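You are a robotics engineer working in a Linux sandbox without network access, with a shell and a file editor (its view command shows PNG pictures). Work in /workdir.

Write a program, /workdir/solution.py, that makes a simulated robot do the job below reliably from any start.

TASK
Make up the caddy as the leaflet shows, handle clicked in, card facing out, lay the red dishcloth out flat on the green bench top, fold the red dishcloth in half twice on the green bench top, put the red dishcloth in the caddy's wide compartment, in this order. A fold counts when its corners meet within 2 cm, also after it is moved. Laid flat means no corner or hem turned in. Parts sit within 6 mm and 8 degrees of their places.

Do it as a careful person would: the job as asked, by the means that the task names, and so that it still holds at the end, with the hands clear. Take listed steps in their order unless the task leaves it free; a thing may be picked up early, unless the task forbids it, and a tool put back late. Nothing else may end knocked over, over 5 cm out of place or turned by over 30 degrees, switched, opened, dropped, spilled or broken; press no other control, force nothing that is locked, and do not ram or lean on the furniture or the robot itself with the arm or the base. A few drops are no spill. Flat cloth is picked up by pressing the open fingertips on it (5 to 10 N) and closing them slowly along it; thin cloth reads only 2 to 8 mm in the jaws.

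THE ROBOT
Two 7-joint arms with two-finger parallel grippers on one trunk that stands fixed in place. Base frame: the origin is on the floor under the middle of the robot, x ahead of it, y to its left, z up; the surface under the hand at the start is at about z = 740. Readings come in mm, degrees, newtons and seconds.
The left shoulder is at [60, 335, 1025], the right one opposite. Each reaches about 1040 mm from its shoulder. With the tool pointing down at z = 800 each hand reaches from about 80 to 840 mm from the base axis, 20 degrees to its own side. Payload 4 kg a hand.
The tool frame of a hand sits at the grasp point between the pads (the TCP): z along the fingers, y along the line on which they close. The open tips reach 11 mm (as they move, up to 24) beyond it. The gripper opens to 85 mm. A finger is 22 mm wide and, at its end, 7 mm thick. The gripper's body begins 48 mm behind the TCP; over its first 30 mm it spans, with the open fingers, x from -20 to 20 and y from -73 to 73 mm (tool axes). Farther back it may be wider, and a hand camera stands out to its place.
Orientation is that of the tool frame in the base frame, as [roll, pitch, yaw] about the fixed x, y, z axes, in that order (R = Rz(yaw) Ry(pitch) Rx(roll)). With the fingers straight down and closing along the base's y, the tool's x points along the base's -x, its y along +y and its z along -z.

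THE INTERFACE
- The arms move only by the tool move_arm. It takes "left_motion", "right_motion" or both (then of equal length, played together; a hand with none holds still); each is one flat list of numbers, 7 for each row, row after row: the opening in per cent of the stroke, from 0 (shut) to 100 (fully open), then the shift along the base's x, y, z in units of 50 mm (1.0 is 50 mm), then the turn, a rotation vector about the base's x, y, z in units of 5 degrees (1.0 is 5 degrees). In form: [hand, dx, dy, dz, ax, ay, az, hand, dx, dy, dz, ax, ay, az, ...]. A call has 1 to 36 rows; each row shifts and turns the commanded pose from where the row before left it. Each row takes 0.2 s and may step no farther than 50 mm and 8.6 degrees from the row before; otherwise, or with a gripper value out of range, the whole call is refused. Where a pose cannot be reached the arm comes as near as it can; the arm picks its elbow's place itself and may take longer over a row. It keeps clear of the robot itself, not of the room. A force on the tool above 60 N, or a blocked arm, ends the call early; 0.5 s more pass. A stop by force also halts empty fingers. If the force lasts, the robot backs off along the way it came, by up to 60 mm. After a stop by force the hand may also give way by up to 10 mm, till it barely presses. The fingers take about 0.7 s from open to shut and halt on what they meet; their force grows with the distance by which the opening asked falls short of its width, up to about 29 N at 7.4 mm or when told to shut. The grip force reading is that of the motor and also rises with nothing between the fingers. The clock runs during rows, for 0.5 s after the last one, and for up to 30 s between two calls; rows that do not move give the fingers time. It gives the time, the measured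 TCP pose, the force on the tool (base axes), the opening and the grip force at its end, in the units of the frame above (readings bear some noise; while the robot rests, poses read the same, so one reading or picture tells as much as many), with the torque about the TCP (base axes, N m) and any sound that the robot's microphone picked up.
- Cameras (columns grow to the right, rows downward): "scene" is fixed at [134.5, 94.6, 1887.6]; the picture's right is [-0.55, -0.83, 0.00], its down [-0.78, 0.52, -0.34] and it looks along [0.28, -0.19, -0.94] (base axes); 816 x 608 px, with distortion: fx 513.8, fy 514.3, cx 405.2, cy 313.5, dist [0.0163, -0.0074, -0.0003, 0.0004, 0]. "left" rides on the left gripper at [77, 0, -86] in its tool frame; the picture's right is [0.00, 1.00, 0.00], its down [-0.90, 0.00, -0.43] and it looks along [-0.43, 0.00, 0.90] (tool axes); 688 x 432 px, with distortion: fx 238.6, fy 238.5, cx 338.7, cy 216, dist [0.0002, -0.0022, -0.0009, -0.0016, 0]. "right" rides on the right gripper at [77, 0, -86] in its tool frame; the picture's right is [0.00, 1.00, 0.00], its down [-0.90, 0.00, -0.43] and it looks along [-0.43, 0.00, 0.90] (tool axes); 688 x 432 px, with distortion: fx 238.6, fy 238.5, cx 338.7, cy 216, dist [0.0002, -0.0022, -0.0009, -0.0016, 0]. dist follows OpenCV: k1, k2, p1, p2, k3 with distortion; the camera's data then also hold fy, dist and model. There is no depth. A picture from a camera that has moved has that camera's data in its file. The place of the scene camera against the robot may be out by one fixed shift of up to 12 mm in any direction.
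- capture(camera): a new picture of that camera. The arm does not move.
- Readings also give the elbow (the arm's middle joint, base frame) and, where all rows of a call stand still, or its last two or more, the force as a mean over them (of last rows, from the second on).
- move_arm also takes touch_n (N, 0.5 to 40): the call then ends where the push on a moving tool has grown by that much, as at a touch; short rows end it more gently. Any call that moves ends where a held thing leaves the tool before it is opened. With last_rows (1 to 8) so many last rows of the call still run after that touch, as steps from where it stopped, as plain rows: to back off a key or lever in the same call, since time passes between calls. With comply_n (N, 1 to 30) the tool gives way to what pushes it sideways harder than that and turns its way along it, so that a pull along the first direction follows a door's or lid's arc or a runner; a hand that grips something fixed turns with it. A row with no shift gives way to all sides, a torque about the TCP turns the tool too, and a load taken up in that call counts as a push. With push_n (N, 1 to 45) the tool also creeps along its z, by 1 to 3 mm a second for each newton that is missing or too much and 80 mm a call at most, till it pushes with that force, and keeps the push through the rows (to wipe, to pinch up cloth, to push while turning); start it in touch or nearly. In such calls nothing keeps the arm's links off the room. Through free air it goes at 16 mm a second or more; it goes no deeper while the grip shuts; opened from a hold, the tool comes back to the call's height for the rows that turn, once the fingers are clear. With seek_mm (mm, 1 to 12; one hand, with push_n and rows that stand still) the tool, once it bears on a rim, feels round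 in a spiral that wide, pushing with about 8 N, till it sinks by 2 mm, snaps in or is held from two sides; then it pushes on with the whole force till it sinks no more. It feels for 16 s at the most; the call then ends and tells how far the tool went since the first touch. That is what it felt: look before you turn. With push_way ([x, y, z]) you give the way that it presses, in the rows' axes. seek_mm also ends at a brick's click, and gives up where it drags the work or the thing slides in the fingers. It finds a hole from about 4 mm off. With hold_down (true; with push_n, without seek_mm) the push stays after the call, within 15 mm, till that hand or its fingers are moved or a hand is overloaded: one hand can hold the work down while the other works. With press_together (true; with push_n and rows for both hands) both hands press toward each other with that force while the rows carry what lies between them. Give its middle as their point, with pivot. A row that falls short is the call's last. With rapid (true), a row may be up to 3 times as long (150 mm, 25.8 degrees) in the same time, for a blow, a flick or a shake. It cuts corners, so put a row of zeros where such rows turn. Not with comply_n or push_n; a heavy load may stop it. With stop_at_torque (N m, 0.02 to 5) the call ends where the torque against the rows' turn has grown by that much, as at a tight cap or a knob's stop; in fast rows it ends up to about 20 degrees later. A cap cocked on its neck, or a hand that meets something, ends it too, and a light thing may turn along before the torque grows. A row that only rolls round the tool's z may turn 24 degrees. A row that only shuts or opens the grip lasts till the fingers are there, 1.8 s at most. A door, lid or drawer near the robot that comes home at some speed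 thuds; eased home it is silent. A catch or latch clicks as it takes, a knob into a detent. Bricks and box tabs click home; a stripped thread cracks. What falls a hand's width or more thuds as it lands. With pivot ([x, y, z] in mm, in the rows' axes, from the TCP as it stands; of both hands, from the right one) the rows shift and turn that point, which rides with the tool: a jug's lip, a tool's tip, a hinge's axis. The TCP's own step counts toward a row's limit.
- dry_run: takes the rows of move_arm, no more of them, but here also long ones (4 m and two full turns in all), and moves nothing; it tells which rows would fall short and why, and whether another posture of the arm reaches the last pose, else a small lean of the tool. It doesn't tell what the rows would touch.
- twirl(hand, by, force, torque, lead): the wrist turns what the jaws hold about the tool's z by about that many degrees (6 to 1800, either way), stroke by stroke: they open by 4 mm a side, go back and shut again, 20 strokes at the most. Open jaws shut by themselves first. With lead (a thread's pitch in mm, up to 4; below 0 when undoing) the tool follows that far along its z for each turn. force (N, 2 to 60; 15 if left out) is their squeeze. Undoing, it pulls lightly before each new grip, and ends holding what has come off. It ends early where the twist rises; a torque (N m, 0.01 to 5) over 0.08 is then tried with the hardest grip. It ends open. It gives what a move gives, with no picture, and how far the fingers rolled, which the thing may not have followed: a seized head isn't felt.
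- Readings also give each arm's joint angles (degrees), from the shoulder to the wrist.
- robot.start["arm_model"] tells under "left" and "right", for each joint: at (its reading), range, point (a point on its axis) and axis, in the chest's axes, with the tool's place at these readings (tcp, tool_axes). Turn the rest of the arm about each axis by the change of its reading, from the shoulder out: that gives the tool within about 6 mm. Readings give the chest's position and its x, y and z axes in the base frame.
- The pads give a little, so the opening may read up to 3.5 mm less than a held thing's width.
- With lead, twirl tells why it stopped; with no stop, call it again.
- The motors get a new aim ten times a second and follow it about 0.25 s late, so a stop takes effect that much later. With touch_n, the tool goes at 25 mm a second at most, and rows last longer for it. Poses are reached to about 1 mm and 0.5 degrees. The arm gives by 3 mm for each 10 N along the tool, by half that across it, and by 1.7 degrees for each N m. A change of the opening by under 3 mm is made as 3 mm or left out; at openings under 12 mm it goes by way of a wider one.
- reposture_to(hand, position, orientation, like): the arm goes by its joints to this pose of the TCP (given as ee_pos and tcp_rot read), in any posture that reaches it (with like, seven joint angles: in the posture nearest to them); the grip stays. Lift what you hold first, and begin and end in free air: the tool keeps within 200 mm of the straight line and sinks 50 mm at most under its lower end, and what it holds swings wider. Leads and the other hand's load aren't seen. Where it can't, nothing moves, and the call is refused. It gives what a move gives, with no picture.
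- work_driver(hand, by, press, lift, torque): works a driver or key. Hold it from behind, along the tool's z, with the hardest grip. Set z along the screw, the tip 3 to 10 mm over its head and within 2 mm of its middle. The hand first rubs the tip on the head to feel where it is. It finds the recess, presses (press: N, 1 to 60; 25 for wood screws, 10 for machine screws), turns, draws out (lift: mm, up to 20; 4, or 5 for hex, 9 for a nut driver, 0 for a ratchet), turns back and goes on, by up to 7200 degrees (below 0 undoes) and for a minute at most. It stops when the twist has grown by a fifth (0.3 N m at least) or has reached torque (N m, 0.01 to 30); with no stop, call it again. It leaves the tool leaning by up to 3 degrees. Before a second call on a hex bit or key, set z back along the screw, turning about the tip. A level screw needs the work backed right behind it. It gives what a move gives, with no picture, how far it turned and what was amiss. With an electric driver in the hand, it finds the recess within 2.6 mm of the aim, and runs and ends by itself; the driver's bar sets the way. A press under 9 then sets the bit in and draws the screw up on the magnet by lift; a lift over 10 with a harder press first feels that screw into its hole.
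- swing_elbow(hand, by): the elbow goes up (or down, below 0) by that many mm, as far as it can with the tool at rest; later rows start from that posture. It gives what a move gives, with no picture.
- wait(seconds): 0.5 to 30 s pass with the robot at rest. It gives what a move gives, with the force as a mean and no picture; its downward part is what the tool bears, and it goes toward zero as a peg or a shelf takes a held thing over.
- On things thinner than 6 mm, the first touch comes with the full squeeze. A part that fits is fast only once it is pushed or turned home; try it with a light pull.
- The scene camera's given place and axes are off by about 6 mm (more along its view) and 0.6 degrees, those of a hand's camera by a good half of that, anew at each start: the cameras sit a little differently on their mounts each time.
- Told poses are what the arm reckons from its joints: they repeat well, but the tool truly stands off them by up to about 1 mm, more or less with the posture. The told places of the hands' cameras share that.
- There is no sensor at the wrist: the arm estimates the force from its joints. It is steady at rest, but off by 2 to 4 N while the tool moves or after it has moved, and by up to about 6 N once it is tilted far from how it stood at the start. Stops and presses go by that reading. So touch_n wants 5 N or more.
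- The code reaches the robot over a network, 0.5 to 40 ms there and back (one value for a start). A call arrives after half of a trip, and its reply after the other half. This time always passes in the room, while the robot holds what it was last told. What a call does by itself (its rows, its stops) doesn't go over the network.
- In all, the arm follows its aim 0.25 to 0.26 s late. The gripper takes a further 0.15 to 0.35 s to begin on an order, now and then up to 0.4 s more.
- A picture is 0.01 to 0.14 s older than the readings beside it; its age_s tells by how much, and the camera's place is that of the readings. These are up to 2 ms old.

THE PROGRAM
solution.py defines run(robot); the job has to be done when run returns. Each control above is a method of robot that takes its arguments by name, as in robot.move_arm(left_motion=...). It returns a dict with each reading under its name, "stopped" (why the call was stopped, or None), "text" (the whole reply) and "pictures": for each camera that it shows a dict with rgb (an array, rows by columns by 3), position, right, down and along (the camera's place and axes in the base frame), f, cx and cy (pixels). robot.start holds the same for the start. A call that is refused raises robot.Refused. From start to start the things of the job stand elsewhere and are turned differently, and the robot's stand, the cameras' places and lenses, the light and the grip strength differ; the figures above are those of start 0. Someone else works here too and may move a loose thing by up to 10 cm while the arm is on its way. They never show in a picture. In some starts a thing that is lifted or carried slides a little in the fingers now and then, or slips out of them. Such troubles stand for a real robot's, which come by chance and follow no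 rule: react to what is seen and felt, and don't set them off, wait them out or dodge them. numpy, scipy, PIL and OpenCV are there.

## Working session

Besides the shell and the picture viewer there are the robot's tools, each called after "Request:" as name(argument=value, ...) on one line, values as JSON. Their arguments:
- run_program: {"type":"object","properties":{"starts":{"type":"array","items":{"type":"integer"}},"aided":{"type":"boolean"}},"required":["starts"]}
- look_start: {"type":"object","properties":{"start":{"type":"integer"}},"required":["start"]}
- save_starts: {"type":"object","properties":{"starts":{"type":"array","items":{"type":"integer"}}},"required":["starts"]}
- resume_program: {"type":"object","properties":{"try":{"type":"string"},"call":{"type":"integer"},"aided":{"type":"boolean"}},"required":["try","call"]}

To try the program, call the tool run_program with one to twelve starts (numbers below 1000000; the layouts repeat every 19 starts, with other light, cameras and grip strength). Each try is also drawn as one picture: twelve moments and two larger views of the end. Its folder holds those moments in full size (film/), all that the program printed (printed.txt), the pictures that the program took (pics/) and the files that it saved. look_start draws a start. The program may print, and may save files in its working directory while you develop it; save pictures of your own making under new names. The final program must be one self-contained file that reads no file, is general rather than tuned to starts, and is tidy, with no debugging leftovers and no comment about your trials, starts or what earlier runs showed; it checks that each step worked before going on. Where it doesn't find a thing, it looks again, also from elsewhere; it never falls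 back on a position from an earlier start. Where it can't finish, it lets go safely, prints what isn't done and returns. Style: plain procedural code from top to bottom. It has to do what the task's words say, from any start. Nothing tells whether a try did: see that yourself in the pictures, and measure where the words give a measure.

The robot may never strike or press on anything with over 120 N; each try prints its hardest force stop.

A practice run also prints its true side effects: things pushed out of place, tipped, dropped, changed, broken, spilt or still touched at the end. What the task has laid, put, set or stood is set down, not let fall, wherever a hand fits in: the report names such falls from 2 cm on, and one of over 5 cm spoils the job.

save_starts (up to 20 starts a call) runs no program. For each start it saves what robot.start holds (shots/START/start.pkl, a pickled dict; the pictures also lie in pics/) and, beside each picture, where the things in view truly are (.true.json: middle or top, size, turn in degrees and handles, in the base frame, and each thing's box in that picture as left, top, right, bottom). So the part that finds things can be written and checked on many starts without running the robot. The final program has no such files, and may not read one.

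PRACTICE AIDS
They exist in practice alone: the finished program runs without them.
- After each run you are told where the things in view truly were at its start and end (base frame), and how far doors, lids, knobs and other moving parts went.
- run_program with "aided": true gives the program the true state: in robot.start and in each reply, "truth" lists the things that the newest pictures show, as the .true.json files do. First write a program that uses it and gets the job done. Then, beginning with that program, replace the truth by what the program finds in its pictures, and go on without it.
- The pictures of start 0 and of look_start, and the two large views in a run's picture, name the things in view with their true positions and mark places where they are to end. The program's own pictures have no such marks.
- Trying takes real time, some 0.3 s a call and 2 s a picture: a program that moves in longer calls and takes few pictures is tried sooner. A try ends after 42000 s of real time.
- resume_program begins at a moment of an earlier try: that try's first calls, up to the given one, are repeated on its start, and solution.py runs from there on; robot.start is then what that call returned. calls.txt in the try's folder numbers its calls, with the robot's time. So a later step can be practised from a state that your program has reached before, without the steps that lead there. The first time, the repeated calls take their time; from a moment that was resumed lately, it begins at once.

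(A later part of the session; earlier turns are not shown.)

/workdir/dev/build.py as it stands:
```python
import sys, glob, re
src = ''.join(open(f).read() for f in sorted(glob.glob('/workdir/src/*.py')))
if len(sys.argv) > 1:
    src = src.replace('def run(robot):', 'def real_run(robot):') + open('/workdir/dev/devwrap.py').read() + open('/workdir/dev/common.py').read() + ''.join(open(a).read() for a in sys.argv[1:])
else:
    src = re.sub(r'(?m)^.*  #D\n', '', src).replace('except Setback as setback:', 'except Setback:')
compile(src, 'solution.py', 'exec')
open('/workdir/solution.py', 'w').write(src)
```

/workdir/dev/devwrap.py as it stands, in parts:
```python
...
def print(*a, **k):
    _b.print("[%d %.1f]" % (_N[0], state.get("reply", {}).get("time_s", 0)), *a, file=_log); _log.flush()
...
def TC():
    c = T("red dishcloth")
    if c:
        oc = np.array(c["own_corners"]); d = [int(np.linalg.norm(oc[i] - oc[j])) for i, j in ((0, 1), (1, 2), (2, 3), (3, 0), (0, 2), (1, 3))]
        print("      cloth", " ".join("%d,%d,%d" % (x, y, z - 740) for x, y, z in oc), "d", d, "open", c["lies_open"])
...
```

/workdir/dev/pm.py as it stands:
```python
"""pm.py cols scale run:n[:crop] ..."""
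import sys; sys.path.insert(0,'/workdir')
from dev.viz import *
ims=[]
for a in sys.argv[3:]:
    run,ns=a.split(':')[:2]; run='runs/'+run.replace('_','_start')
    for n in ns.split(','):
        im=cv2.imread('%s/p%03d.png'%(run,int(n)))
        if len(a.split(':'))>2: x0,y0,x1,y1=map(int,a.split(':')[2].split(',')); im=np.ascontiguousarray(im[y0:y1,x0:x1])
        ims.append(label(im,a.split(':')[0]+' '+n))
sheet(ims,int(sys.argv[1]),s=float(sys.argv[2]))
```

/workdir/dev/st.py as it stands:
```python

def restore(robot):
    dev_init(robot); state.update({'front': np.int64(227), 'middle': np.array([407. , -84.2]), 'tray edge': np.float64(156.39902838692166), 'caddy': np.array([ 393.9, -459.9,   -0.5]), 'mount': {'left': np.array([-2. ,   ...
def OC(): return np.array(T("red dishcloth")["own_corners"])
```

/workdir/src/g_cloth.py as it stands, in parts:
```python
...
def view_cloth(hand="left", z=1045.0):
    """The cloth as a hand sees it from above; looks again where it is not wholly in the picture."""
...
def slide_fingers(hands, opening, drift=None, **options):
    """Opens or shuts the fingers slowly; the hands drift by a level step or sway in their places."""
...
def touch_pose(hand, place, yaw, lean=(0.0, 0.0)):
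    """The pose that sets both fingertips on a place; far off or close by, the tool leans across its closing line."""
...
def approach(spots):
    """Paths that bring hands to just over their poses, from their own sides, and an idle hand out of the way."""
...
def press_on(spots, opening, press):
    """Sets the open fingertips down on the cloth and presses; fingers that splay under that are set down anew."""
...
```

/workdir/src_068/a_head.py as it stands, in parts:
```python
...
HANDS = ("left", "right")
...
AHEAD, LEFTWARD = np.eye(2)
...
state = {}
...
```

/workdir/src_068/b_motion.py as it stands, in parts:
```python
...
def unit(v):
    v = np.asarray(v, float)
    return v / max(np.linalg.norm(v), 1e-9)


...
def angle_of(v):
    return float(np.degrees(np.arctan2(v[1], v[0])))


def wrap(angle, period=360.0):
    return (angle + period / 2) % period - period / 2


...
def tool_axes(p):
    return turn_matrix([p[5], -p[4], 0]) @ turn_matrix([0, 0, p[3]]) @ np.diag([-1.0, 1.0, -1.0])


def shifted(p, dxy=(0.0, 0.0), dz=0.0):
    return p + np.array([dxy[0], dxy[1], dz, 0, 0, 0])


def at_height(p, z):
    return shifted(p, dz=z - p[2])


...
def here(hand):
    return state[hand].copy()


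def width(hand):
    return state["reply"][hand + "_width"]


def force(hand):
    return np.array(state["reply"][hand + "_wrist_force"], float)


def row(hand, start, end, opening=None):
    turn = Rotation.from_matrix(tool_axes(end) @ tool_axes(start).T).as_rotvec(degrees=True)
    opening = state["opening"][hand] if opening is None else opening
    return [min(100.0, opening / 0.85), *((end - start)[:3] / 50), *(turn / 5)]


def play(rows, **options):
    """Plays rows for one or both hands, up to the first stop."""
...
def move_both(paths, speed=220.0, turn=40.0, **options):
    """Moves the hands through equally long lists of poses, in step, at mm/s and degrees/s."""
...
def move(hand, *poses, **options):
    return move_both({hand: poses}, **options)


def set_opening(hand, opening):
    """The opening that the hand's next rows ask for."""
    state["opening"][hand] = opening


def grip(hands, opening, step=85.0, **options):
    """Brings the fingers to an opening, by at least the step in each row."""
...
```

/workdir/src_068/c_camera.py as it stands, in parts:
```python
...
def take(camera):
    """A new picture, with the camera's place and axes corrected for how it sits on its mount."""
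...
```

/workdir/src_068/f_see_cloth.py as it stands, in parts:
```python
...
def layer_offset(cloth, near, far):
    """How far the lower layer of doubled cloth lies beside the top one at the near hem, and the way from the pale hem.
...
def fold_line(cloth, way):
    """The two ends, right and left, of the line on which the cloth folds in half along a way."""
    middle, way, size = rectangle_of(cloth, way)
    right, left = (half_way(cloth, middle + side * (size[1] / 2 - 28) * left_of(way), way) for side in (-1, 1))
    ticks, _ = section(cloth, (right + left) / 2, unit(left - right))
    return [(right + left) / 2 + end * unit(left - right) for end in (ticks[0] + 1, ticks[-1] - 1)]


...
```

```bash
cd /workdir; cat dev/f7.py; python dev/f7.py 042 044 056 2>&1 | cut -c1-220
```

```text
"""skew of the flat cloth against the offset after fold 1"""
import sys,glob; sys.path.insert(0,'/workdir')
from dev.viz import *
np.set_printoptions(precision=1,suppress=True,linewidth=200)
oc=lambda r: np.array(tr(r,'red dishcloth')['own_corners'])
for run in sys.argv[1:]:
  for d in sorted(glob.glob('/workdir/runs/%s_start*'%run)):
    R=recs(d); hist=[]
    for k,r in enumerate(R):
        if r['call']=='capture' and 'lay_out_flat' in r['who'] and 'view_cloth' in r['who'] and tr(r,'red dishcloth'):
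            c=oc(r); D=lambda i,j: np.linalg.norm(c[i]-c[j])
            if min(D(0,2),D(1,3))>395:
                s='%+.0f'%(D(0,2)-D(1,3))
                if not hist or hist[-1][1]<k-3: hist.append((s,k))
        if r['call']=='move_arm' and 'slide_fingers' in r['who'] and 'fold_first' in r['who'] and 'pinch' in r['who']:
            c=oc(R[k-3]); top=np.argsort(c[:,0])[:2]; low=[i for i in range(4) if i not in top]
            tR,tL=sorted(top,key=lambda i:c[i,1]); lR,lL=sorted(low,key=lambda i:c[i,1])
            cs=[q for q in R[k:k+12] if 'carry' in q['who'] and q['call']=='move_arm']
            v=[q for q in R[k:k+16] if q['call']=='capture' and 'view_cloth' in q['who']]
            if len(cs)<3 or not v: continue
            off=lambda e:(e[tR,1]-e[lR,1]+e[tL,1]-e[lL,1])/2
            D=lambda i,j: np.linalg.norm(c[i]-c[j])
            print(run,d[-2:],'d02-d13',[h[0] for h in hist],'nearR',tR,'nearL',tL,'sides %.0f %.0f %.0f %.0f'%(D(0,1),D(1,2),D(2,3),D(3,0)),'z',(c[:,2]-741).astype(int),'pred %+.1f'%((D(tL,lR)-D(tR,lL))*0.707),'pinched %+.1f hang %+.1f laid %+.1f end %+.1f'%(off(oc(r)),off(oc(cs[1])),off(oc(cs[2])),off(oc(v[0]))))
            hist=[]
042 31 d02-d13 ['-2'] nearR 0 nearL 3 sides 292 292 292 291 z [1 1 0 0] pred +1.5 pinched +1.0 hang +2.5 laid +1.0 end +1.0
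042 33 d02-d13 ['+2'] nearR 0 nearL 3 sides 293 291 289 292 z [0 3 0 0] pred -1.5 pinched -1.5 hang -3.5 laid -3.0 end -2.5
042 33 d02-d13 ['+9'] nearR 1 nearL 0 sides 292 294 289 294 z [3 0 0 4] pred +6.5 pinched +6.5 hang +6.0 laid +4.5 end +4.5
042 34 d02-d13 ['+10'] nearR 1 nearL 0 sides 289 294 293 292 z [0 7 0 0] pred +7.0 pinched +3.0 hang +6.0 laid +4.5 end +4.5
042 35 d02-d13 ['+8'] nearR 3 nearL 2 sides 291 296 293 291 z [0 1 0 0] pred +5.5 pinched +1.0 hang +6.5 laid +1.5 end +2.0
042 36 d02-d13 ['+6'] nearR 1 nearL 0 sides 290 297 289 293 z [2 1 0 0] pred +4.4 pinched +8.0 hang +9.0 laid +5.0 end +5.0
042 37 d02-d13 ['+11'] nearR 0 nearL 3 sides 294 294 291 294 z [0 0 0 0] pred -7.5 pinched -2.5 hang -6.0 laid -5.0 end -5.0
042 38 d02-d13 ['+4'] nearR 1 nearL 0 sides 285 294 288 291 z [0 5 0 0] pred +3.1 pinched -5.0 hang +0.0 laid -0.5 end -0.5
042 39 d02-d13 ['+8', '+3'] nearR 0 nearL 3 sides 292 293 293 294 z [1 0 0 0] pred -2.0 pinched -2.0 hang -2.5 laid -2.0 end -2.0
042 40 d02-d13 ['-11', '+4'] nearR 0 nearL 3 sides 289 294 292 287 z [3 3 0 3] pred -3.0 pinched -7.0 hang -4.0 laid -3.5 end -4.0
042 41 d02-d13 ['+18'] nearR 1 nearL 0 sides 292 292 283 279 z [ 2  1  0 17] pred +12.8 pinched +4.0 hang +8.0 laid +4.0 end +3.5
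042 42 d02-d13 ['+8'] nearR 0 nearL 3 sides 294 292 292 297 z [1 2 0 0] pred -5.5 pinched -1.0 hang -5.5 laid -3.5 end -3.5
044 55 d02-d13 ['+2'] nearR 1 nearL 0 sides 293 288 285 291 z [1 1 5 5] pred +1.5 pinched +19.0 hang +7.0 laid +3.0 end +2.5
044 56 d02-d13 [] nearR 1 nearL 0 sides 295 290 266 292 z [0 1 0 0] pred +18.2 pinched +23.0 hang +10.0 laid +3.5 end +4.0
044 56 d02-d13 ['+1'] nearR 3 nearL 2 sides 286 288 292 285 z [11  0  2  1] pred +0.6 pinched +4.0 hang +4.5 laid +4.0 end +3.0
044 58 d02-d13 ['+4'] nearR 1 nearL 0 sides 291 292 292 292 z [4 0 0 0] pred +2.5 pinched +6.0 hang +6.5 laid +6.5 end +6.0
044 58 d02-d13 ['+3', '+1'] nearR 1 nearL 2 sides 290 295 292 290 z [2 0 4 4] pred +0.5 pinched +3.0 hang +14.5 laid -0.5 end -1.5
044 58 d02-d13 ['-2', '+3'] nearR 0 nearL 1 sides 289 295 288 289 z [ 4  0  3 11] pred -2.4 pinched -5.0 hang -1.0 laid +0.0 end +0.0
044 58 d02-d13 ['+6', '-4'] nearR 3 nearL 0 sides 290 291 290 288 z [4 0 6 6] pred -2.5 pinched +1.0 hang +0.5 laid -0.5 end +0.0
044 59 d02-d13 ['+1'] nearR 2 nearL 1 sides 292 295 294 293 z [2 4 0 0] pred -1.0 pinched -0.5 hang -1.5 laid -1.5 end -1.5
044 61 d02-d13 ['+8'] nearR 0 nearL 3 sides 294 291 291 297 z [0 2 0 0] pred -5.5 pinched -1.0 hang -5.5 laid -4.0 end -3.5
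044 62 d02-d13 ['+11', '+8'] nearR 1 nearL 0 sides 292 293 290 293 z [0 7 0 0] pred +5.9 pinched +2.5 hang +6.0 laid +5.0 end +4.5
044 63 d02-d13 ['+9'] nearR 1 nearL 0 sides 293 293 292 293 z [2 0 0 0] pred +6.5 pinched +3.5 hang +6.5 laid +5.0 end +5.0
044 63 d02-d13 ['+2', '+3'] nearR 3 nearL 2 sides 292 289 292 293 z [0 0 0 0] pred +2.0 pinched +0.5 hang +3.5 laid +2.5 end +2.0
044 63 d02-d13 ['+5'] nearR 3 nearL 2 sides 293 294 293 293 z [0 0 0 0] pred +3.5 pinched +2.0 hang +3.5 laid +1.5 end +1.5
044 63 d02-d13 ['+9'] nearR 0 nearL 1 sides 282 288 290 291 z [ 9 16  2  3] pred -6.4 pinched -7.5 hang -16.0 laid -10.0 end -9.5
044 63 d02-d13 ['+17'] nearR 1 nearL 2 sides 293 289 293 279 z [7 1 1 4] pred +12.3 pinched +9.5 hang +5.0 laid +27.0 end +26.5
044 64 d02-d13 ['+12'] nearR 0 nearL 3 sides 295 292 294 288 z [1 3 1 0] pred -8.4 pinched -7.5 hang -14.0 laid -8.0 end -7.5
044 64 d02-d13 [] nearR 3 nearL 0 sides 296 289 278 284 z [ 0  0  1 23] pred +15.5 pinched +3.5 hang +9.0 laid +5.5 end +5.0
044 64 d02-d13 ['+13'] nearR 3 nearL 2 sides 286 290 293 289 z [0 4 1 0] pred +9.0 pinched -9.5 hang +9.5 laid +6.0 end +6.5
044 64 d02-d13 [] nearR 3 nearL 0 sides 279 274 280 276 z [ 2  0  0 18] pred +32.0 pinched +31.0 hang +21.5 laid +16.0 end +16.0
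044 64 d02-d13 [] nearR 1 nearL 0 sides 287 279 289 284 z [ 6 15  4  0] pred +15.3 pinched +5.5 hang +6.5 laid +5.0 end +5.0
044 66 d02-d13 ['+22', '+11'] nearR 1 nearL 0 sides 295 294 287 294 z [0 1 0 9] pred +7.9 pinched +3.0 hang +5.5 laid +4.0 end +4.0
044 66 d02-d13 ['+9'] nearR 3 nearL 0 sides 294 291 290 296 z [3 0 0 0] pred +6.5 pinched +2.5 hang +4.5 laid +4.5 end +3.5
044 66 d02-d13 ['+5'] nearR 2 nearL 3 sides 291 295 290 291 z [3 0 0 0] pred -3.5 pinched +1.0 hang -4.0 laid -2.0 end -2.0
056 67 d02-d13 ['+8'] nearR 1 nearL 0 sides 293 292 292 296 z [0 1 0 1] pred +5.5 pinched +8.5 hang +8.5 laid +5.0 end +4.5
056 67 d02-d13 ['+21'] nearR 0 nearL 3 sides 289 281 292 291 z [0 9 0 0] pred -14.8 pinched -13.5 hang -11.5 laid -7.5 end -8.0
056 67 d02-d13 ['+1', '+16', '+7'] nearR 3 nearL 2 sides 289 294 291 292 z [ 0 10  0  0] pred +4.9 pinched +1.0 hang +5.5 laid +2.5 end +3.0
056 69 d02-d13 ['+8'] nearR 0 nearL 3 sides 294 294 289 295 z [0 1 0 0] pred -6.0 pinched +0.0 hang -3.5 laid -3.5 end -3.0
056 69 d02-d13 ['+8', '+6', '+12', '+11'] nearR 3 nearL 0 sides 292 292 291 291 z [0 0 4 8] pred +8.0 pinched +1.5 hang +7.0 laid +6.0 end +6.0
056 69 d02-d13 ['+3', '+0'] nearR 1 nearL 2 sides 279 294 293 290 z [ 4  0  4 10] pred +0.0 pinched +4.0 hang +6.0 laid +2.5 end +2.5
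056 70 d02-d13 ['+5'] nearR 1 nearL 0 sides 294 286 288 292 z [ 0  1 13  0] pred +3.2 pinched +12.0 hang +13.0 laid +10.0 end +10.0
056 71 d02-d13 ['+8', '+4'] nearR 3 nearL 2 sides 294 290 292 293 z [2 0 0 0] pred +2.5 pinched +9.0 hang +17.5 laid +0.0 end +0.0
056 72 d02-d13 ['+3'] nearR 1 nearL 0 sides 289 295 295 293 z [0 2 0 1] pred +2.1 pinched -7.0 hang +1.5 laid +0.5 end +0.5
056 73 d02-d13 ['+4'] nearR 2 nearL 1 sides 293 292 290 293 z [0 5 0 1] pred -2.9 pinched +5.5 hang -2.0 laid -2.5 end -2.5
056 73 d02-d13 [] nearR 1 nearL 0 sides 276 266 284 291 z [ 0 15  0  8] pred +10.5 pinched +12.0 hang +9.0 laid +8.0 end +7.5
056 73 d02-d13 [] nearR 0 nearL 1 sides 289 292 275 281 z [5 0 6 0] pred -20.0 pinched -10.0 hang -10.0 laid -6.5 end -6.5
056 74 d02-d13 ['-0'] nearR 1 nearL 0 sides 290 288 292 290 z [0 0 0 0] pred -0.0 pinched -2.0 hang +2.0 laid +1.0 end +1.0
056 75 d02-d13 ['+11'] nearR 0 nearL 3 sides 293 295 292 290 z [0 1 0 0] pred -8.0 pinched -3.5 hang -8.0 laid -6.5 end -7.0
056 75 d02-d13 ['+10', '+3'] nearR 3 nearL 0 sides 291 291 293 289 z [0 0 1 2] pred +2.0 pinched +4.0 hang +4.0 laid -3.5 end -3.0
056 75 d02-d13 ['+11'] nearR 3 nearL 2 sides 288 294 290 291 z [0 4 1 0] pred +7.5 pinched +6.0 hang +6.0 laid +5.5 end +4.5
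056 76 d02-d13 ['+11'] nearR 0 nearL 3 sides 295 292 289 295 z [0 1 0 0] pred -7.5 pinched -2.5 hang -8.0 laid -5.0 end -5.5
056 76 d02-d13 ['+6'] nearR 2 nearL 1 sides 294 295 290 284 z [0 0 1 0] pred -4.5 pinched -1.5 hang -8.5 laid -7.0 end -7.0
056 76 d02-d13 ['+1'] nearR 1 nearL 0 sides 297 290 278 291 z [0 0 0 9] pred +0.9 pinched +5.0 hang +1.5 laid +0.0 end +0.0
056 77 d02-d13 ['+4'] nearR 3 nearL 2 sides 286 292 286 294 z [ 0 10  0  1] pred +2.9 pinched +4.5 hang +6.5 laid +4.0 end +4.0
056 77 d02-d13 ['+3', '+11'] nearR 1 nearL 2 sides 291 294 281 287 z [3 0 6 8] pred +7.5 pinched +6.5 hang +1.0 laid +2.5 end +2.5
056 77 d02-d13 ['+18'] nearR 1 nearL 2 sides 289 291 283 289 z [6 0 5 8] pred +12.9 pinched +6.5 hang +11.0 laid +6.5 end +6.5
056 78 d02-d13 ['-3'] nearR 2 nearL 3 sides 293 290 291 290 z [ 0  0 11  0] pred +1.9 pinched +5.0 hang -0.5 laid -1.0 end -1.0
```

```bash
cd /workdir; cat dev/common.py dev/devwrap.py dev/lr.sh; cat > dev/e41.py <<'E'
NEAR_OPEN, AIM, STAGES, RISE = 80.0, 7.0, 5, 5
def dev_main(robot):
    restore(robot)
    cloth = view_cloth(z=1000); TC()
    line = fold_line(cloth, -LEFTWARD)
    offset, way = layer_offset(cloth, *line)
    along = unit(line[1] - line[0]); turn = wrap(angle_of(along))
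    spots = {"right": touch_pose("right", line[0] + 27 * along, 360 + turn, 12.6 * along),
             "left": touch_pose("left", line[1] - 14 * along, 180 + turn, -12.6 * along)}
    opens = {"left": 69.0, "right": NEAR_OPEN}
    aims = {"left": 0 * way, "right": way * AIM * np.sign(offset @ way)}
    for h in HANDS: set_opening(h, opens[h])
    move_both(approach(spots))
    # the known middle of the weave in this state
    spots["left"][1] += -15.7 - spots["left"][1]
    spots["right"][1] += -11.7 - AIM - spots["right"][1]
    move_both({hand: [shifted(p, dz=7)] for hand, p in spots.items()}, speed=50)
    move_both({h: [shifted(p, dz=4 - (opens[h] - 42) / 4)] for h, p in spots.items()}, speed=25, touch_n=10)
    play({h: [row(h, here(h), here(h))] * 3 for h in spots}, push_n=5)
    print("pressed", [(here(h), width(h), force(h)) for h in HANDS]); take("right"); TC()
    for k in range(STAGES):
        plan = {}
        for h in HANDS:
            sway = 0.75 * tool_axes(here(h))[:2, 1]
            w = state["opening"][h]
            plan[h] = [row(h, here(h), shifted(here(h), sway * s), w - d) for s, d in ((1, 3.7), (-2, 7.4), (1, 11), (0, 11))]
            set_opening(h, w - 11)
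        play(plan, push_n=6)
        print("stage", k, [(here(h), width(h), force(h)) for h in HANDS]); take("right"); TC()
    slide_fingers(["left"], 0, push_n=6); take("right")
    if RISE:
        move("right", shifted(here("right"), dz=RISE + 1.5), speed=30); take("right")
        slide_fingers(["right"], 0, -aims["right"] / 2)
    else:
        slide_fingers(["right"], 0, push_n=6)
    print("closed", [(here(h), width(h)) for h in HANDS]); take("right"); TC()
    move_both({h: [shifted(here(h), dz=22)] for h in HANDS}, speed=60); take("right")
    move_both({h: [at_height(here(h), 920)] for h in HANDS}, speed=150); take("right")
    print("hangs", [(here(h), width(h)) for h in HANDS]); TC()
E
python dev/build.py dev/st.py dev/e41.py
```

```text
# ======== dev ========
import time as _time, pickle as _pickle, builtins as _b, sys as _sys
np.set_printoptions(precision=1, suppress=True, linewidth=220)
_log = open("log.txt", "w")
def print(*a, **k):
    _b.print("[%d %.1f]" % (_N[0], state.get("reply", {}).get("time_s", 0)), *a, file=_log); _log.flush()
_N = [0]; _REC = []
class _Proxy:
    def __init__(s, r): s.r = r; s.start = r.start; s.Refused = r.Refused; s.truth = {t["name"]: t for t in r.start.get("truth", [])}
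    def __getattr__(s, name):
        f = getattr(s.r, name)
        def call(**kw):
            out = f(**kw); _N[0] += 1
            for t in out.get("truth", []) or []: s.truth[t["name"]] = t
            rec = {k: v for k, v in out.items() if k not in ("pictures",)}
            rec.update(call=name, n=_N[0], kw=kw, wall=_time.time(), who=[fr.f_code.co_name for fr in _frames()])
            if name == "capture":
                p = dict(out["pictures"][kw["camera"]]); cv2.imwrite("p%03d.png" % _N[0], np.ascontiguousarray(p.pop("rgb")[:, :, ::-1])); rec["pic"] = p
            with open("rec.pkl", "ab") as fh: _pickle.dump(rec, fh)
            if out.get("stopped") and "as was asked" not in out["stopped"]: print("STOP", out["stopped"][:110])
            return out
        return call
def _frames():
    f = _sys._getframe(2); o = []
    while f and len(o) < 7: o.append(f); f = f.f_back
    return o
def T(name): return state["robot"].truth.get(name)
def TC():
    c = T("red dishcloth")
    if c:
        oc = np.array(c["own_corners"]); d = [int(np.linalg.norm(oc[i] - oc[j])) for i, j in ((0, 1), (1, 2), (2, 3), (3, 0), (0, 2), (1, 3))]
        print("      cloth", " ".join("%d,%d,%d" % (x, y, z - 740) for x, y, z in oc), "d", d, "open", c["lies_open"])
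def SHOW(cloth):
    if cloth is None: return print("   see: nothing")
    c = T("red dishcloth"); oc = np.array(c["own_corners"]) if c else np.zeros((4, 3))
    def who(k): d = np.linalg.norm(oc[:, :2] - k["tip"], axis=1); return "%d:%.0f/f%.0f" % (d.argmin(), d.min(), k["flaw"])
    print("   see: area %.2f" % (cloth["area"] / SIDE ** 2), "whole" if cloth["whole"] else "CUT", [who(k) for k in cloth["all corners"]], "open", c and c["lies_open"])
def dev_init(robot):
    state.update(robot=robot, step=0, holds={}, mount={c: np.zeros(6) for c in ('left', 'right', 'scene')}, opening={h: (robot.start[h + "_width"] if robot.start[h + "_grasp_force"] < 8 else 0) for h in HANDS}); note(robot.start)
def run(robot):
    import traceback
    try: dev_main(_Proxy(robot))
    except Exception: print(traceback.format_exc()); _b.print("EXC", traceback.format_exc()[-300:])
NAMES = {"insert": "white caddy insert", "handle": "teal caddy handle", "brush": "pot brush", "tub": "scouring powder tub", "bottle": "dish gel bottle", "card": "combo price card", "pad": "green scouring pad", "caddy": "teal caddy", "tray": "caddy parts tray"}
def tplace(name):
    t = T(NAMES[name])
    if not t: return np.full(3, np.nan)
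    p = np.array([*t["centre"][:2], t["yaw"]], float)
    if name == "caddy":
        w = T("caddy's wide compartment"); p[:2] = on(p, (0, -11.5))
        if w: p[:2] = (p[:2] + on(np.array([*w["top"][:2], p[2]]), (-50, 0))) / 2
    return p
def ERR(name, place):
    d = place[:3] - tplace(name.replace("fallen ", "")); d[2] = wrap(d[2]); return d
def TRUE(name):
    t = T(NAMES[name])
    if not t: return None
    c = tplace("caddy"); d = tplace(name) - c
    return np.array([d[:2] @ heading(c[2]), d[:2] @ heading(c[2] + 90), wrap(d[2])]), t["tilt"], t["foot_top_z"]
#!/bin/bash
# newest run: log and its last pictures
r=$(ls -d runs/* | tail -1); date; echo $r; grep -v juts $r/log.txt | cut -c1-190
python dev/pm.py 3 0.8 $(basename $r | sed 's/start//'):$(ls $r/p[0-9]*.png | sed 's/.*p0*\([0-9]*\).png/\1/' | tail -${1:-6} | paste -sd,)
```

Request:
resume_program(try="runs/044_start58", call=251, aided=true)

```text
start 58: the program ran to its end; ended at 496 s after 27 calls; force stops 0; side effects: dishcloth is still touched; picture: runs/071_start58/film.png
truly, at the start (base frame, mm): teal caddy middle [415.0, -329.0, 760.0], turned -100.0 degrees; white caddy insert middle [430.0, 270.0, 771.0], turned 0.0 degrees; dish gel bottle middle [329.0, 342.0, 810.0], turned -90.0 degrees; scouring powder tub middle [330.0, 270.0, 796.0], turned -90.0 degrees; pot brush middle [330.0, 198.0, 790.0], turned -90.0 degrees; combo price card middle [262.0, 320.0, 773.0], turned -90.0 degrees; green scouring pad middle [262.0, 208.0, 771.0], turned -90.0 degrees; teal caddy handle middle [495.0, 271.0, 811.0], turned 0.0 degrees; red dishcloth middle [467.0, 36.0, 757.0], its own corners [[432.0, 108.0, 742.0], [371.0, -2.0, 750.0], [437.0, -30.0, 765.0],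 [591.0, 84.0, 741.0]], 32% lying open; green bench top top [620.0, -35.0, 740.0], turned 90.0 degrees; caddy's wide compartment top [395.0, -377.0, 744.0], turned -100.0 degrees; caddy parts tray middle [380.0, 270.0, 755.0], turned -90.0 degrees; caddy leaflet middle [739.0, -46.0, 873.0], turned -105.0 degrees
truly, at the end (base frame, mm): teal caddy middle [392.0, -448.0, 760.0], turned 0.0 degrees; white caddy insert middle [284.0, -460.0, 769.0], turned 0.0 degrees; dish gel bottle middle [277.0, -525.0, 808.0], turned 0.0 degrees; scouring powder tub middle [277.0, -461.0, 794.0], turned 0.0 degrees; pot brush middle [277.0, -395.0, 788.0], turned -1.0 degrees; green scouring pad middle [443.0, -340.0, 777.0], turned -1.0 degrees; teal caddy handle middle [334.0, -459.0, 809.0], turned 0.0 degrees; red dishcloth middle [399.0, -16.0, 845.0], its own corners [[331.0, -1.0, 786.0], [320.0, -21.0, 787.0], [323.0, -14.0, 773.0], [340.0, -4.0, 778.0]], 9% lying open; green bench top top [620.0, -35.0, 740.0], turned 90.0 degrees; caddy's wide compartment top [442.0, -460.0, 744.0], turned 0.0 degrees; caddy leaflet middle [740.0, -46.0, 873.0], turned -105.0 degrees; caddy parts tray middle [379.0, 270.0, 755.0], turned -90.0 degrees
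```

```bash
cd /workdir; cut -c1-300 runs/071_start58/log.txt | head -50; ls runs/071_start58/
```

```text
[2 460.9]    see: area 0.53 whole ['0:4/f2', '0:145/f2', '2:142/f5', '2:2/f6'] open 0.52
[2 460.9]       cloth 336,137,7 336,-158,3 337,-164,1 335,131,3 d [295, 6, 295, 7, 301, 289] open 0.52
[6 472.3] pressed [(array([464.6, -16. , 759.6, 177.8, -12.3,   0.4]), 70.5, array([1.7, 2.2, 5.1])), (array([354.4, -18.1, 756.8, 358. ,  12.9,  -0.7]), 80.8, array([-2.4, -0.7,  4.5]))]
[7 472.3]       cloth 336,137,7 336,-158,3 337,-164,1 335,131,3 d [295, 6, 295, 7, 301, 289] open 0.52
[8 474.5] stage 0 [(array([465.5, -16.7, 763. , 177.7, -12.3,   0.2]), 56.4, array([-0.7, -2.4,  7.2])), (array([354.2, -17.8, 760.2, 358.4,  12.5,  -0.7]), 68.8, array([-2. , -1.5,  8.3]))]
[9 474.5]       cloth 337,131,7 333,-150,3 333,-157,1 335,125,3 d [281, 7, 282, 7, 288, 275] open 0.5
[10 476.4] stage 1 [(array([466.1, -17.2, 764.7, 177.7, -11.9,   0.2]), 47.1, array([-1. , -1. ,  6.8])), (array([353. , -18.1, 763.1, 358.3,  12.7,  -0.7]), 57.6, array([-1.8, -2.1,  6.6]))]
[11 476.4]       cloth 337,126,7 332,-146,3 332,-152,1 335,120,3 d [272, 6, 272, 7, 278, 266] open 0.49
[12 478.1] stage 2 [(array([466.3, -17.2, 766.4, 177.7, -12. ,   0.2]), 34.4, array([-3.2,  2. ,  9.1])), (array([353. , -18. , 765.3, 358.2,  13. ,  -0.7]), 46.0, array([-0.7, -1.7,  6.8]))]
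[13 478.1]       cloth 337,120,7 332,-140,3 332,-146,1 335,114,3 d [260, 6, 260, 7, 266, 254] open 0.46
[14 479.9] stage 3 [(array([466.5, -16.7, 767.3, 177.6, -12.2,   0.2]), 23.9, array([-1.5, -0.4,  6.3])), (array([352.5, -18.2, 766.5, 358.2,  12.9,  -0.9]), 35.5, array([-0.8, -1.5,  7.2]))]
[15 479.9]       cloth 337,115,7 332,-135,3 332,-142,1 335,109,3 d [250, 7, 251, 7, 257, 244] open 0.45
[16 481.8] stage 4 [(array([466.5, -17. , 767.7, 177.9, -12.1,   0.3]), 13.1, array([1. , 0. , 6.3])), (array([352.4, -19.2, 767.5, 358.3,  12.6,  -1.1]), 23.6, array([-1.1, -1.9,  6.9]))]
[17 481.8]       cloth 337,110,7 333,-130,3 333,-137,1 336,104,3 d [240, 7, 241, 7, 247, 234] open 0.43
[22 493.3] closed [(array([466.1, -16.2, 767.5, 177.9, -12.4,   0.4]), 4.4), (array([352.3, -15.2, 771.7, 358.2,  12.6,  -1. ]), 5.1)]
[23 493.3]       cloth 335,103,7 327,-125,3 328,-131,1 335,100,3 d [228, 6, 231, 5, 234, 225] open 0.42
[27 496.2] hangs [(array([466.1, -15.2, 920.6, 177.9, -12.4,   0.5]), 4.4), (array([352.6, -15.7, 920.8, 358.2,  12.6,  -0.9]), 4.8)]
[27 496.2]       cloth 331,-1,46 320,-21,47 323,-14,33 340,-4,38 d [22, 15, 20, 12, 20, 27] open 0.09
calls.txt
film
film.png
log.txt
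p002.png
p007.png
p009.png
p011.png
p013.png
p015.png
p017.png
p019.png
p021.png
p023.png
p025.png
p027.png
pics
printed.txt
rec.pkl
solution.py
```

```bash
cd /workdir; cat > dev/zs.py <<'E'
import sys,cv2,numpy as np
d=sys.argv[1]; ns=[int(x) for x in sys.argv[2].split(',')]
x0,y0,x1,y1=[int(v) for v in sys.argv[3].split(',')]; s=float(sys.argv[4]); cols=int(sys.argv[5])
T=[]
for n in ns:
    im=cv2.imread('/workdir/runs/%s/p%03d.png'%(d,n))[y0:y1,x0:x1]
    im=cv2.resize(im,None,fx=s,fy=s,interpolation=cv2.INTER_CUBIC); cv2.putText(im,str(n),(4,18),0,0.6,(0,255,255),2); T.append(im)
while len(T)%cols: T.append(T[0]*0)
cv2.imwrite('/workdir/pics/a.png',np.vstack([np.hstack(T[i:i+cols]) for i in range(0,len(T),cols)]))
E
python dev/zs.py 071_start58 7,9,11,13,15,17,19,21,23 220,190,460,400 2.2 3
```

```text
(no output)
```

View /workdir/pics/a.png

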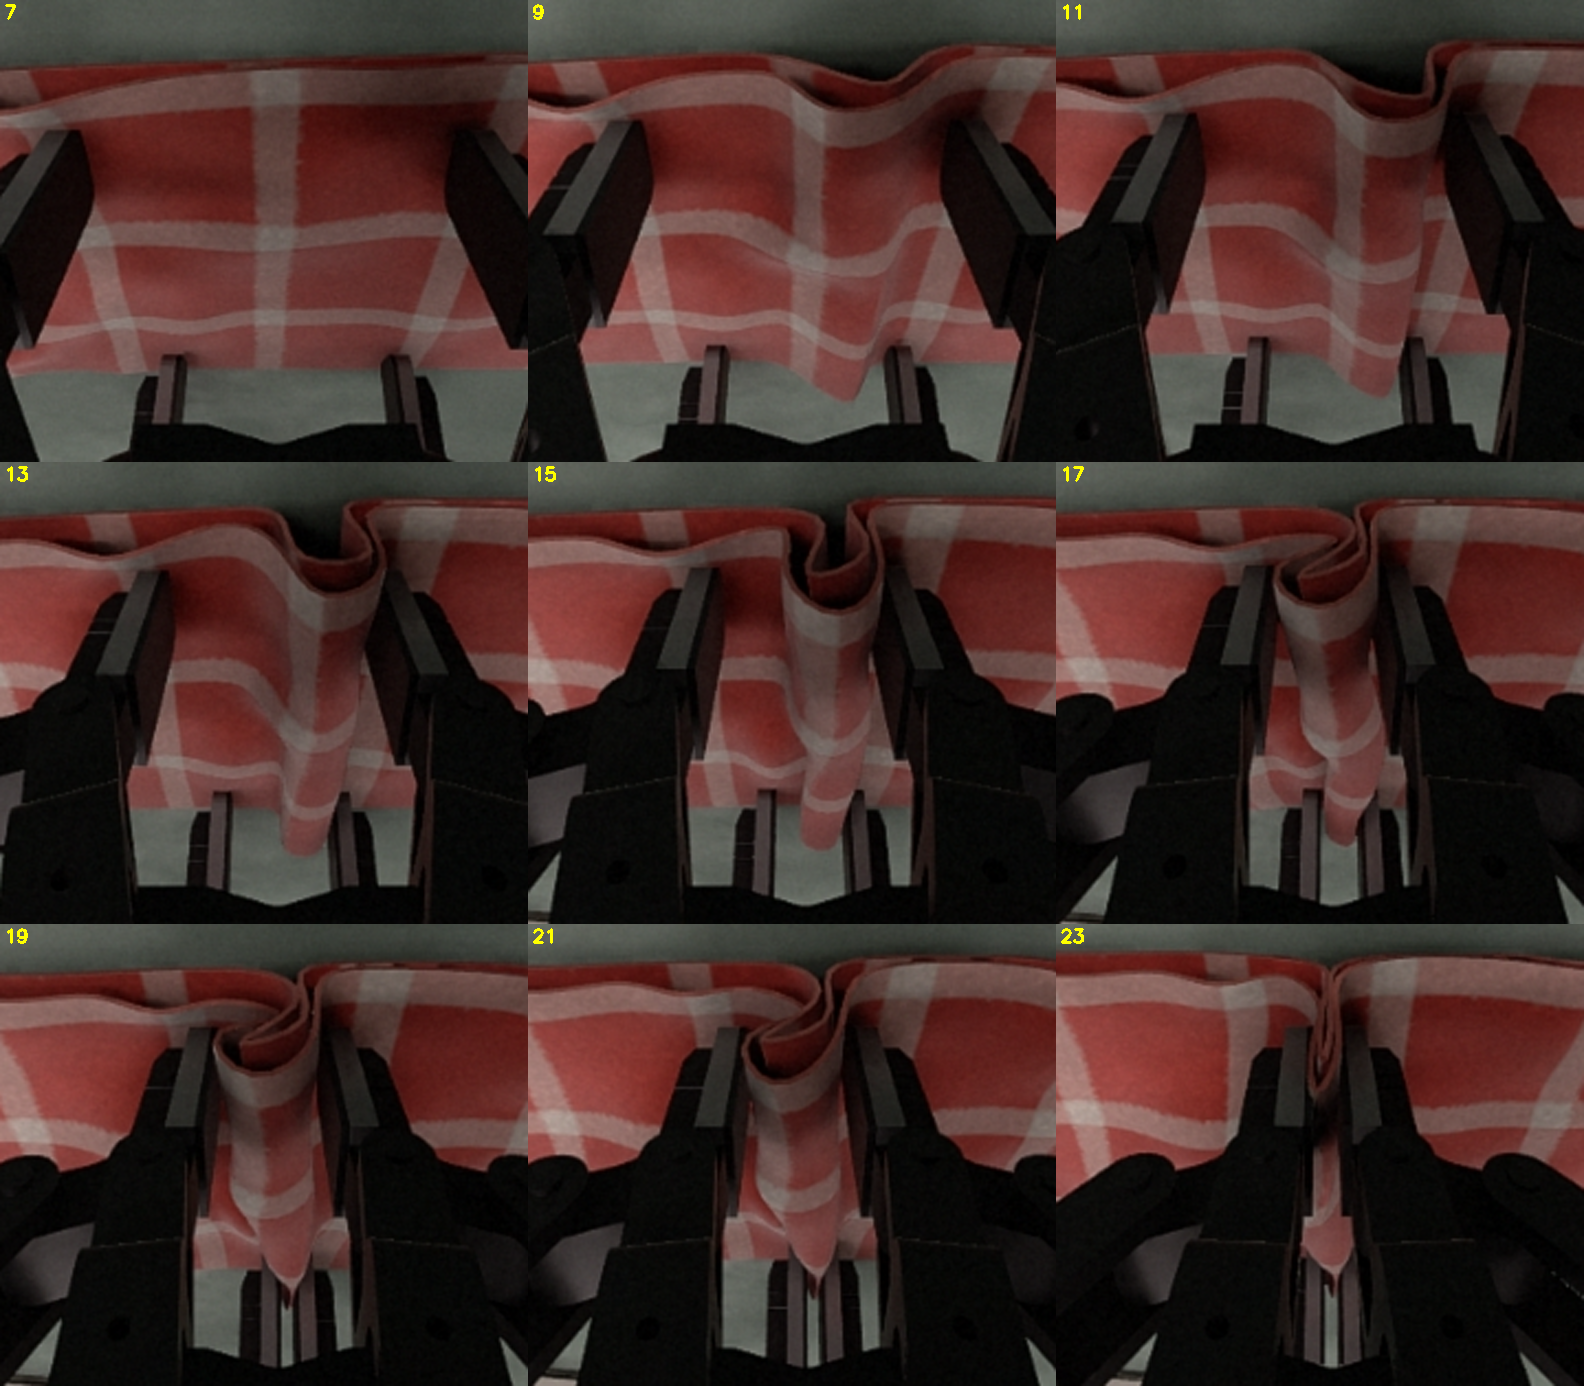

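```bash
cd /workdir; cat > dev/e42.py <<'E'
def dev_main(robot):
    restore(robot)
    cloth = view_cloth(z=1000); TC()
    line = fold_line(cloth, -LEFTWARD)
    along = unit(line[1] - line[0]); turn = wrap(angle_of(along))
    spots = {"right": touch_pose("right", line[0] + 27 * along, 360 + turn, 12.6 * along),
             "left": touch_pose("left", line[1] - 14 * along, 180 + turn, -12.6 * along)}
    opens = {"left": 58.0, "right": 66.0}
    set_opening("left", 42); set_opening("right", opens["right"])
    spots["left"][1] = -15.5
    spots["right"][1] = -11.7 - 3
    move_both(approach(spots))
    move("right", shifted(spots["right"], dz=16), speed=50)
    press_on({"left": spots["left"]}, 42, 6); take("right")
    slide_fingers(["left"], 29, push_n=6); take("right"); TC()
    move("left", shifted(spots["left"], dz=12), speed=50)
    grip("left", opens["left"]); take("right"); TC()
    move_both({hand: [shifted(p, dz=7)] for hand, p in spots.items()}, speed=50)
    move_both({h: [shifted(p, dz=4 - (opens[h] - 42) / 4)] for h, p in spots.items()}, speed=25, touch_n=10)
    play({h: [row(h, here(h), here(h))] * 3 for h in spots}, push_n=5)
    print("pressed", [(here(h), width(h), force(h)) for h in HANDS]); take("right"); TC()
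    for k in range(4):
        plan = {}
        for h in HANDS:
            sway = 0.75 * tool_axes(here(h))[:2, 1]
            w = state["opening"][h]
            plan[h] = [row(h, here(h), shifted(here(h), sway * s), w - d) for s, d in ((1, 3.7), (-2, 7.4), (1, 11), (0, 11))]
            set_opening(h, w - 11)
        play(plan, push_n=6)
        print("stage", k, [(here(h), width(h), force(h)) for h in HANDS]); take("right"); TC()
    slide_fingers(HANDS, 0, push_n=6)
    print("closed", [(here(h), width(h)) for h in HANDS]); take("right"); TC()
    move_both({h: [at_height(here(h), 920)] for h in HANDS}, speed=150); take("right")
    print("hangs", [(here(h), width(h)) for h in HANDS]); TC()
E
python dev/build.py dev/st.py dev/e42.py
```

```text
(no output)
```

Request:
resume_program(try="runs/044_start58", call=251, aided=true)

```text
start 58: the program ran to its end; ended at 490 s after 28 calls; force stops 0; side effects: dishcloth is still touched; picture: runs/072_start58/film.png
truly, at the start (base frame, mm): teal caddy middle [415.0, -329.0, 760.0], turned -100.0 degrees; white caddy insert middle [430.0, 270.0, 771.0], turned 0.0 degrees; dish gel bottle middle [329.0, 342.0, 810.0], turned -90.0 degrees; scouring powder tub middle [330.0, 270.0, 796.0], turned -90.0 degrees; pot brush middle [330.0, 198.0, 790.0], turned -90.0 degrees; combo price card middle [262.0, 320.0, 773.0], turned -90.0 degrees; green scouring pad middle [262.0, 208.0, 771.0], turned -90.0 degrees; teal caddy handle middle [495.0, 271.0, 811.0], turned 0.0 degrees; red dishcloth middle [467.0, 36.0, 757.0], its own corners [[432.0, 108.0, 742.0], [371.0, -2.0, 750.0], [437.0, -30.0, 765.0], [591.0, 84.0, 741.0]], 32% lying open; green bench top top [620.0, -35.0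, 740.0], turned 90.0 degrees; caddy's wide compartment top [395.0, -377.0, 744.0], turned -100.0 degrees; caddy parts tray middle [380.0, 270.0, 755.0], turned -90.0 degrees; caddy leaflet middle [739.0, -46.0, 873.0], turned -105.0 degrees
truly, at the end (base frame, mm): teal caddy middle [392.0, -448.0, 760.0], turned 0.0 degrees; white caddy insert middle [284.0, -460.0, 769.0], turned 0.0 degrees; dish gel bottle middle [277.0, -525.0, 808.0], turned 0.0 degrees; scouring powder tub middle [277.0, -461.0, 794.0], turned 0.0 degrees; pot brush middle [277.0, -395.0, 788.0], turned -1.0 degrees; green scouring pad middle [443.0, -340.0, 777.0], turned -1.0 degrees; teal caddy handle middle [334.0, -459.0, 809.0], turned 0.0 degrees; red dishcloth middle [403.0, -14.0, 842.0], its own corners [[329.0, -11.0, 779.0], [337.0, -31.0, 775.0], [349.0, -27.0, 757.0], [335.0, -12.0, 778.0]], 7% lying open; green bench top top [620.0, -35.0, 740.0], turned 90.0 degrees; caddy's wide compartment top [442.0, -460.0, 744.0], turned 0.0 degrees; caddy leaflet middle [740.0, -46.0, 873.0], turned -105.0 degrees; caddy parts tray middle [379.0, 270.0, 755.0], turned -90.0 degrees
```

```bash
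cd /workdir; cut -c1-300 runs/072_start58/log.txt | head -50; python dev/zs.py 072_start58 $(ls runs/072_start58/p[0-9]*.png | sed 's/.*p0*\([0-9]*\).png/\1/' | tail -n +2 | head -9 | paste -sd,) 220,190,460,400 2.0 3
```

```text
[2 460.9]    see: area 0.53 whole ['0:4/f3', '0:144/f2', '2:142/f6', '2:0/f5'] open 0.52
[2 460.9]       cloth 336,137,7 336,-158,3 337,-164,1 335,131,3 d [295, 6, 295, 7, 301, 289] open 0.52
[9 474.0]       cloth 344,136,8 337,-158,3 337,-164,1 342,130,3 d [294, 6, 294, 8, 300, 288] open 0.51
[12 476.4]       cloth 344,136,8 336,-158,3 337,-164,1 342,130,3 d [294, 6, 294, 8, 300, 288] open 0.51
[15 479.1] pressed [(array([466.3, -15.3, 762.4, 177.7, -12.8,   0.3]), 58.7, array([0. , 0.9, 7.4])), (array([353.8, -13.9, 761.7, 357.7,  12.7,  -0.6]), 65.9, array([-1.2, -1.3,  4.2]))]
[16 479.1]       cloth 344,136,8 336,-158,3 336,-164,1 342,130,3 d [294, 6, 294, 8, 300, 288] open 0.51
[17 481.1] stage 0 [(array([466.8, -16. , 764.8, 177.7, -12.3,   0.3]), 45.2, array([ 1.4, -0.4,  6.1])), (array([353.6, -14.5, 764.2, 357.7,  12.6,  -1. ]), 53.6, array([-0.3, -1.7,  5.8]))]
[18 481.1]       cloth 345,131,7 337,-153,3 337,-159,1 343,125,3 d [284, 6, 284, 7, 290, 278] open 0.49
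[19 482.6] stage 1 [(array([467.2, -15.5, 766.1, 177.8, -12.2,   0.3]), 35.5, array([ 0.8, -1.4,  6.2])), (array([353.3, -14.8, 766.1, 357.8,  12.7,  -0.6]), 43.5, array([-0.7, -1.8,  6.1]))]
[20 482.6]       cloth 345,126,7 336,-148,3 337,-154,1 344,122,3 d [274, 6, 276, 5, 280, 270] open 0.47
[21 484.5] stage 2 [(array([467.7, -15.6, 767. , 177.7, -12.7,   0.1]), 23.6, array([-0.8,  0.2,  6.3])), (array([352.9, -14.4, 767.2, 357.9,  12.6,  -0.9]), 31.9, array([-1.3, -2.2,  5.1]))]
[22 484.5]       cloth 344,119,7 337,-142,3 337,-148,1 344,115,3 d [261, 6, 263, 5, 267, 257] open 0.45
[23 486.3] stage 3 [(array([468.1, -16. , 767.3, 177.8, -12.6,   0. ]), 12.7, array([-0.9, -1.7,  5.8])), (array([352.7, -15.2, 768.2, 357.8,  12.5,  -0.5]), 20.7, array([-0.5, -1.6,  4.6]))]
[24 486.3]       cloth 345,114,7 336,-136,3 337,-143,1 344,111,3 d [250, 7, 254, 5, 257, 247] open 0.43
[25 488.2] closed [(array([467.5, -16.3, 767.3, 177.7, -12.6,   0. ]), 4.8), (array([352.6, -13.4, 768.8, 357.8,  12.9,  -0.4]), 4.4)]
[26 488.2]       cloth 338,105,7 335,-130,3 336,-137,1 338,101,3 d [235, 7, 238, 5, 242, 231] open 0.41
[28 490.1] hangs [(array([466.9, -15.2, 916.9, 177.8, -12.8,   0.4]), 4.4), (array([352.3, -14.2, 917.4, 357.9,  12.5,  -0.6]), 4.0)]
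[28 490.1]       cloth 329,-11,39 337,-31,35 349,-27,17 335,-12,38 d [21, 22, 29, 6, 33, 19] open 0.07
```

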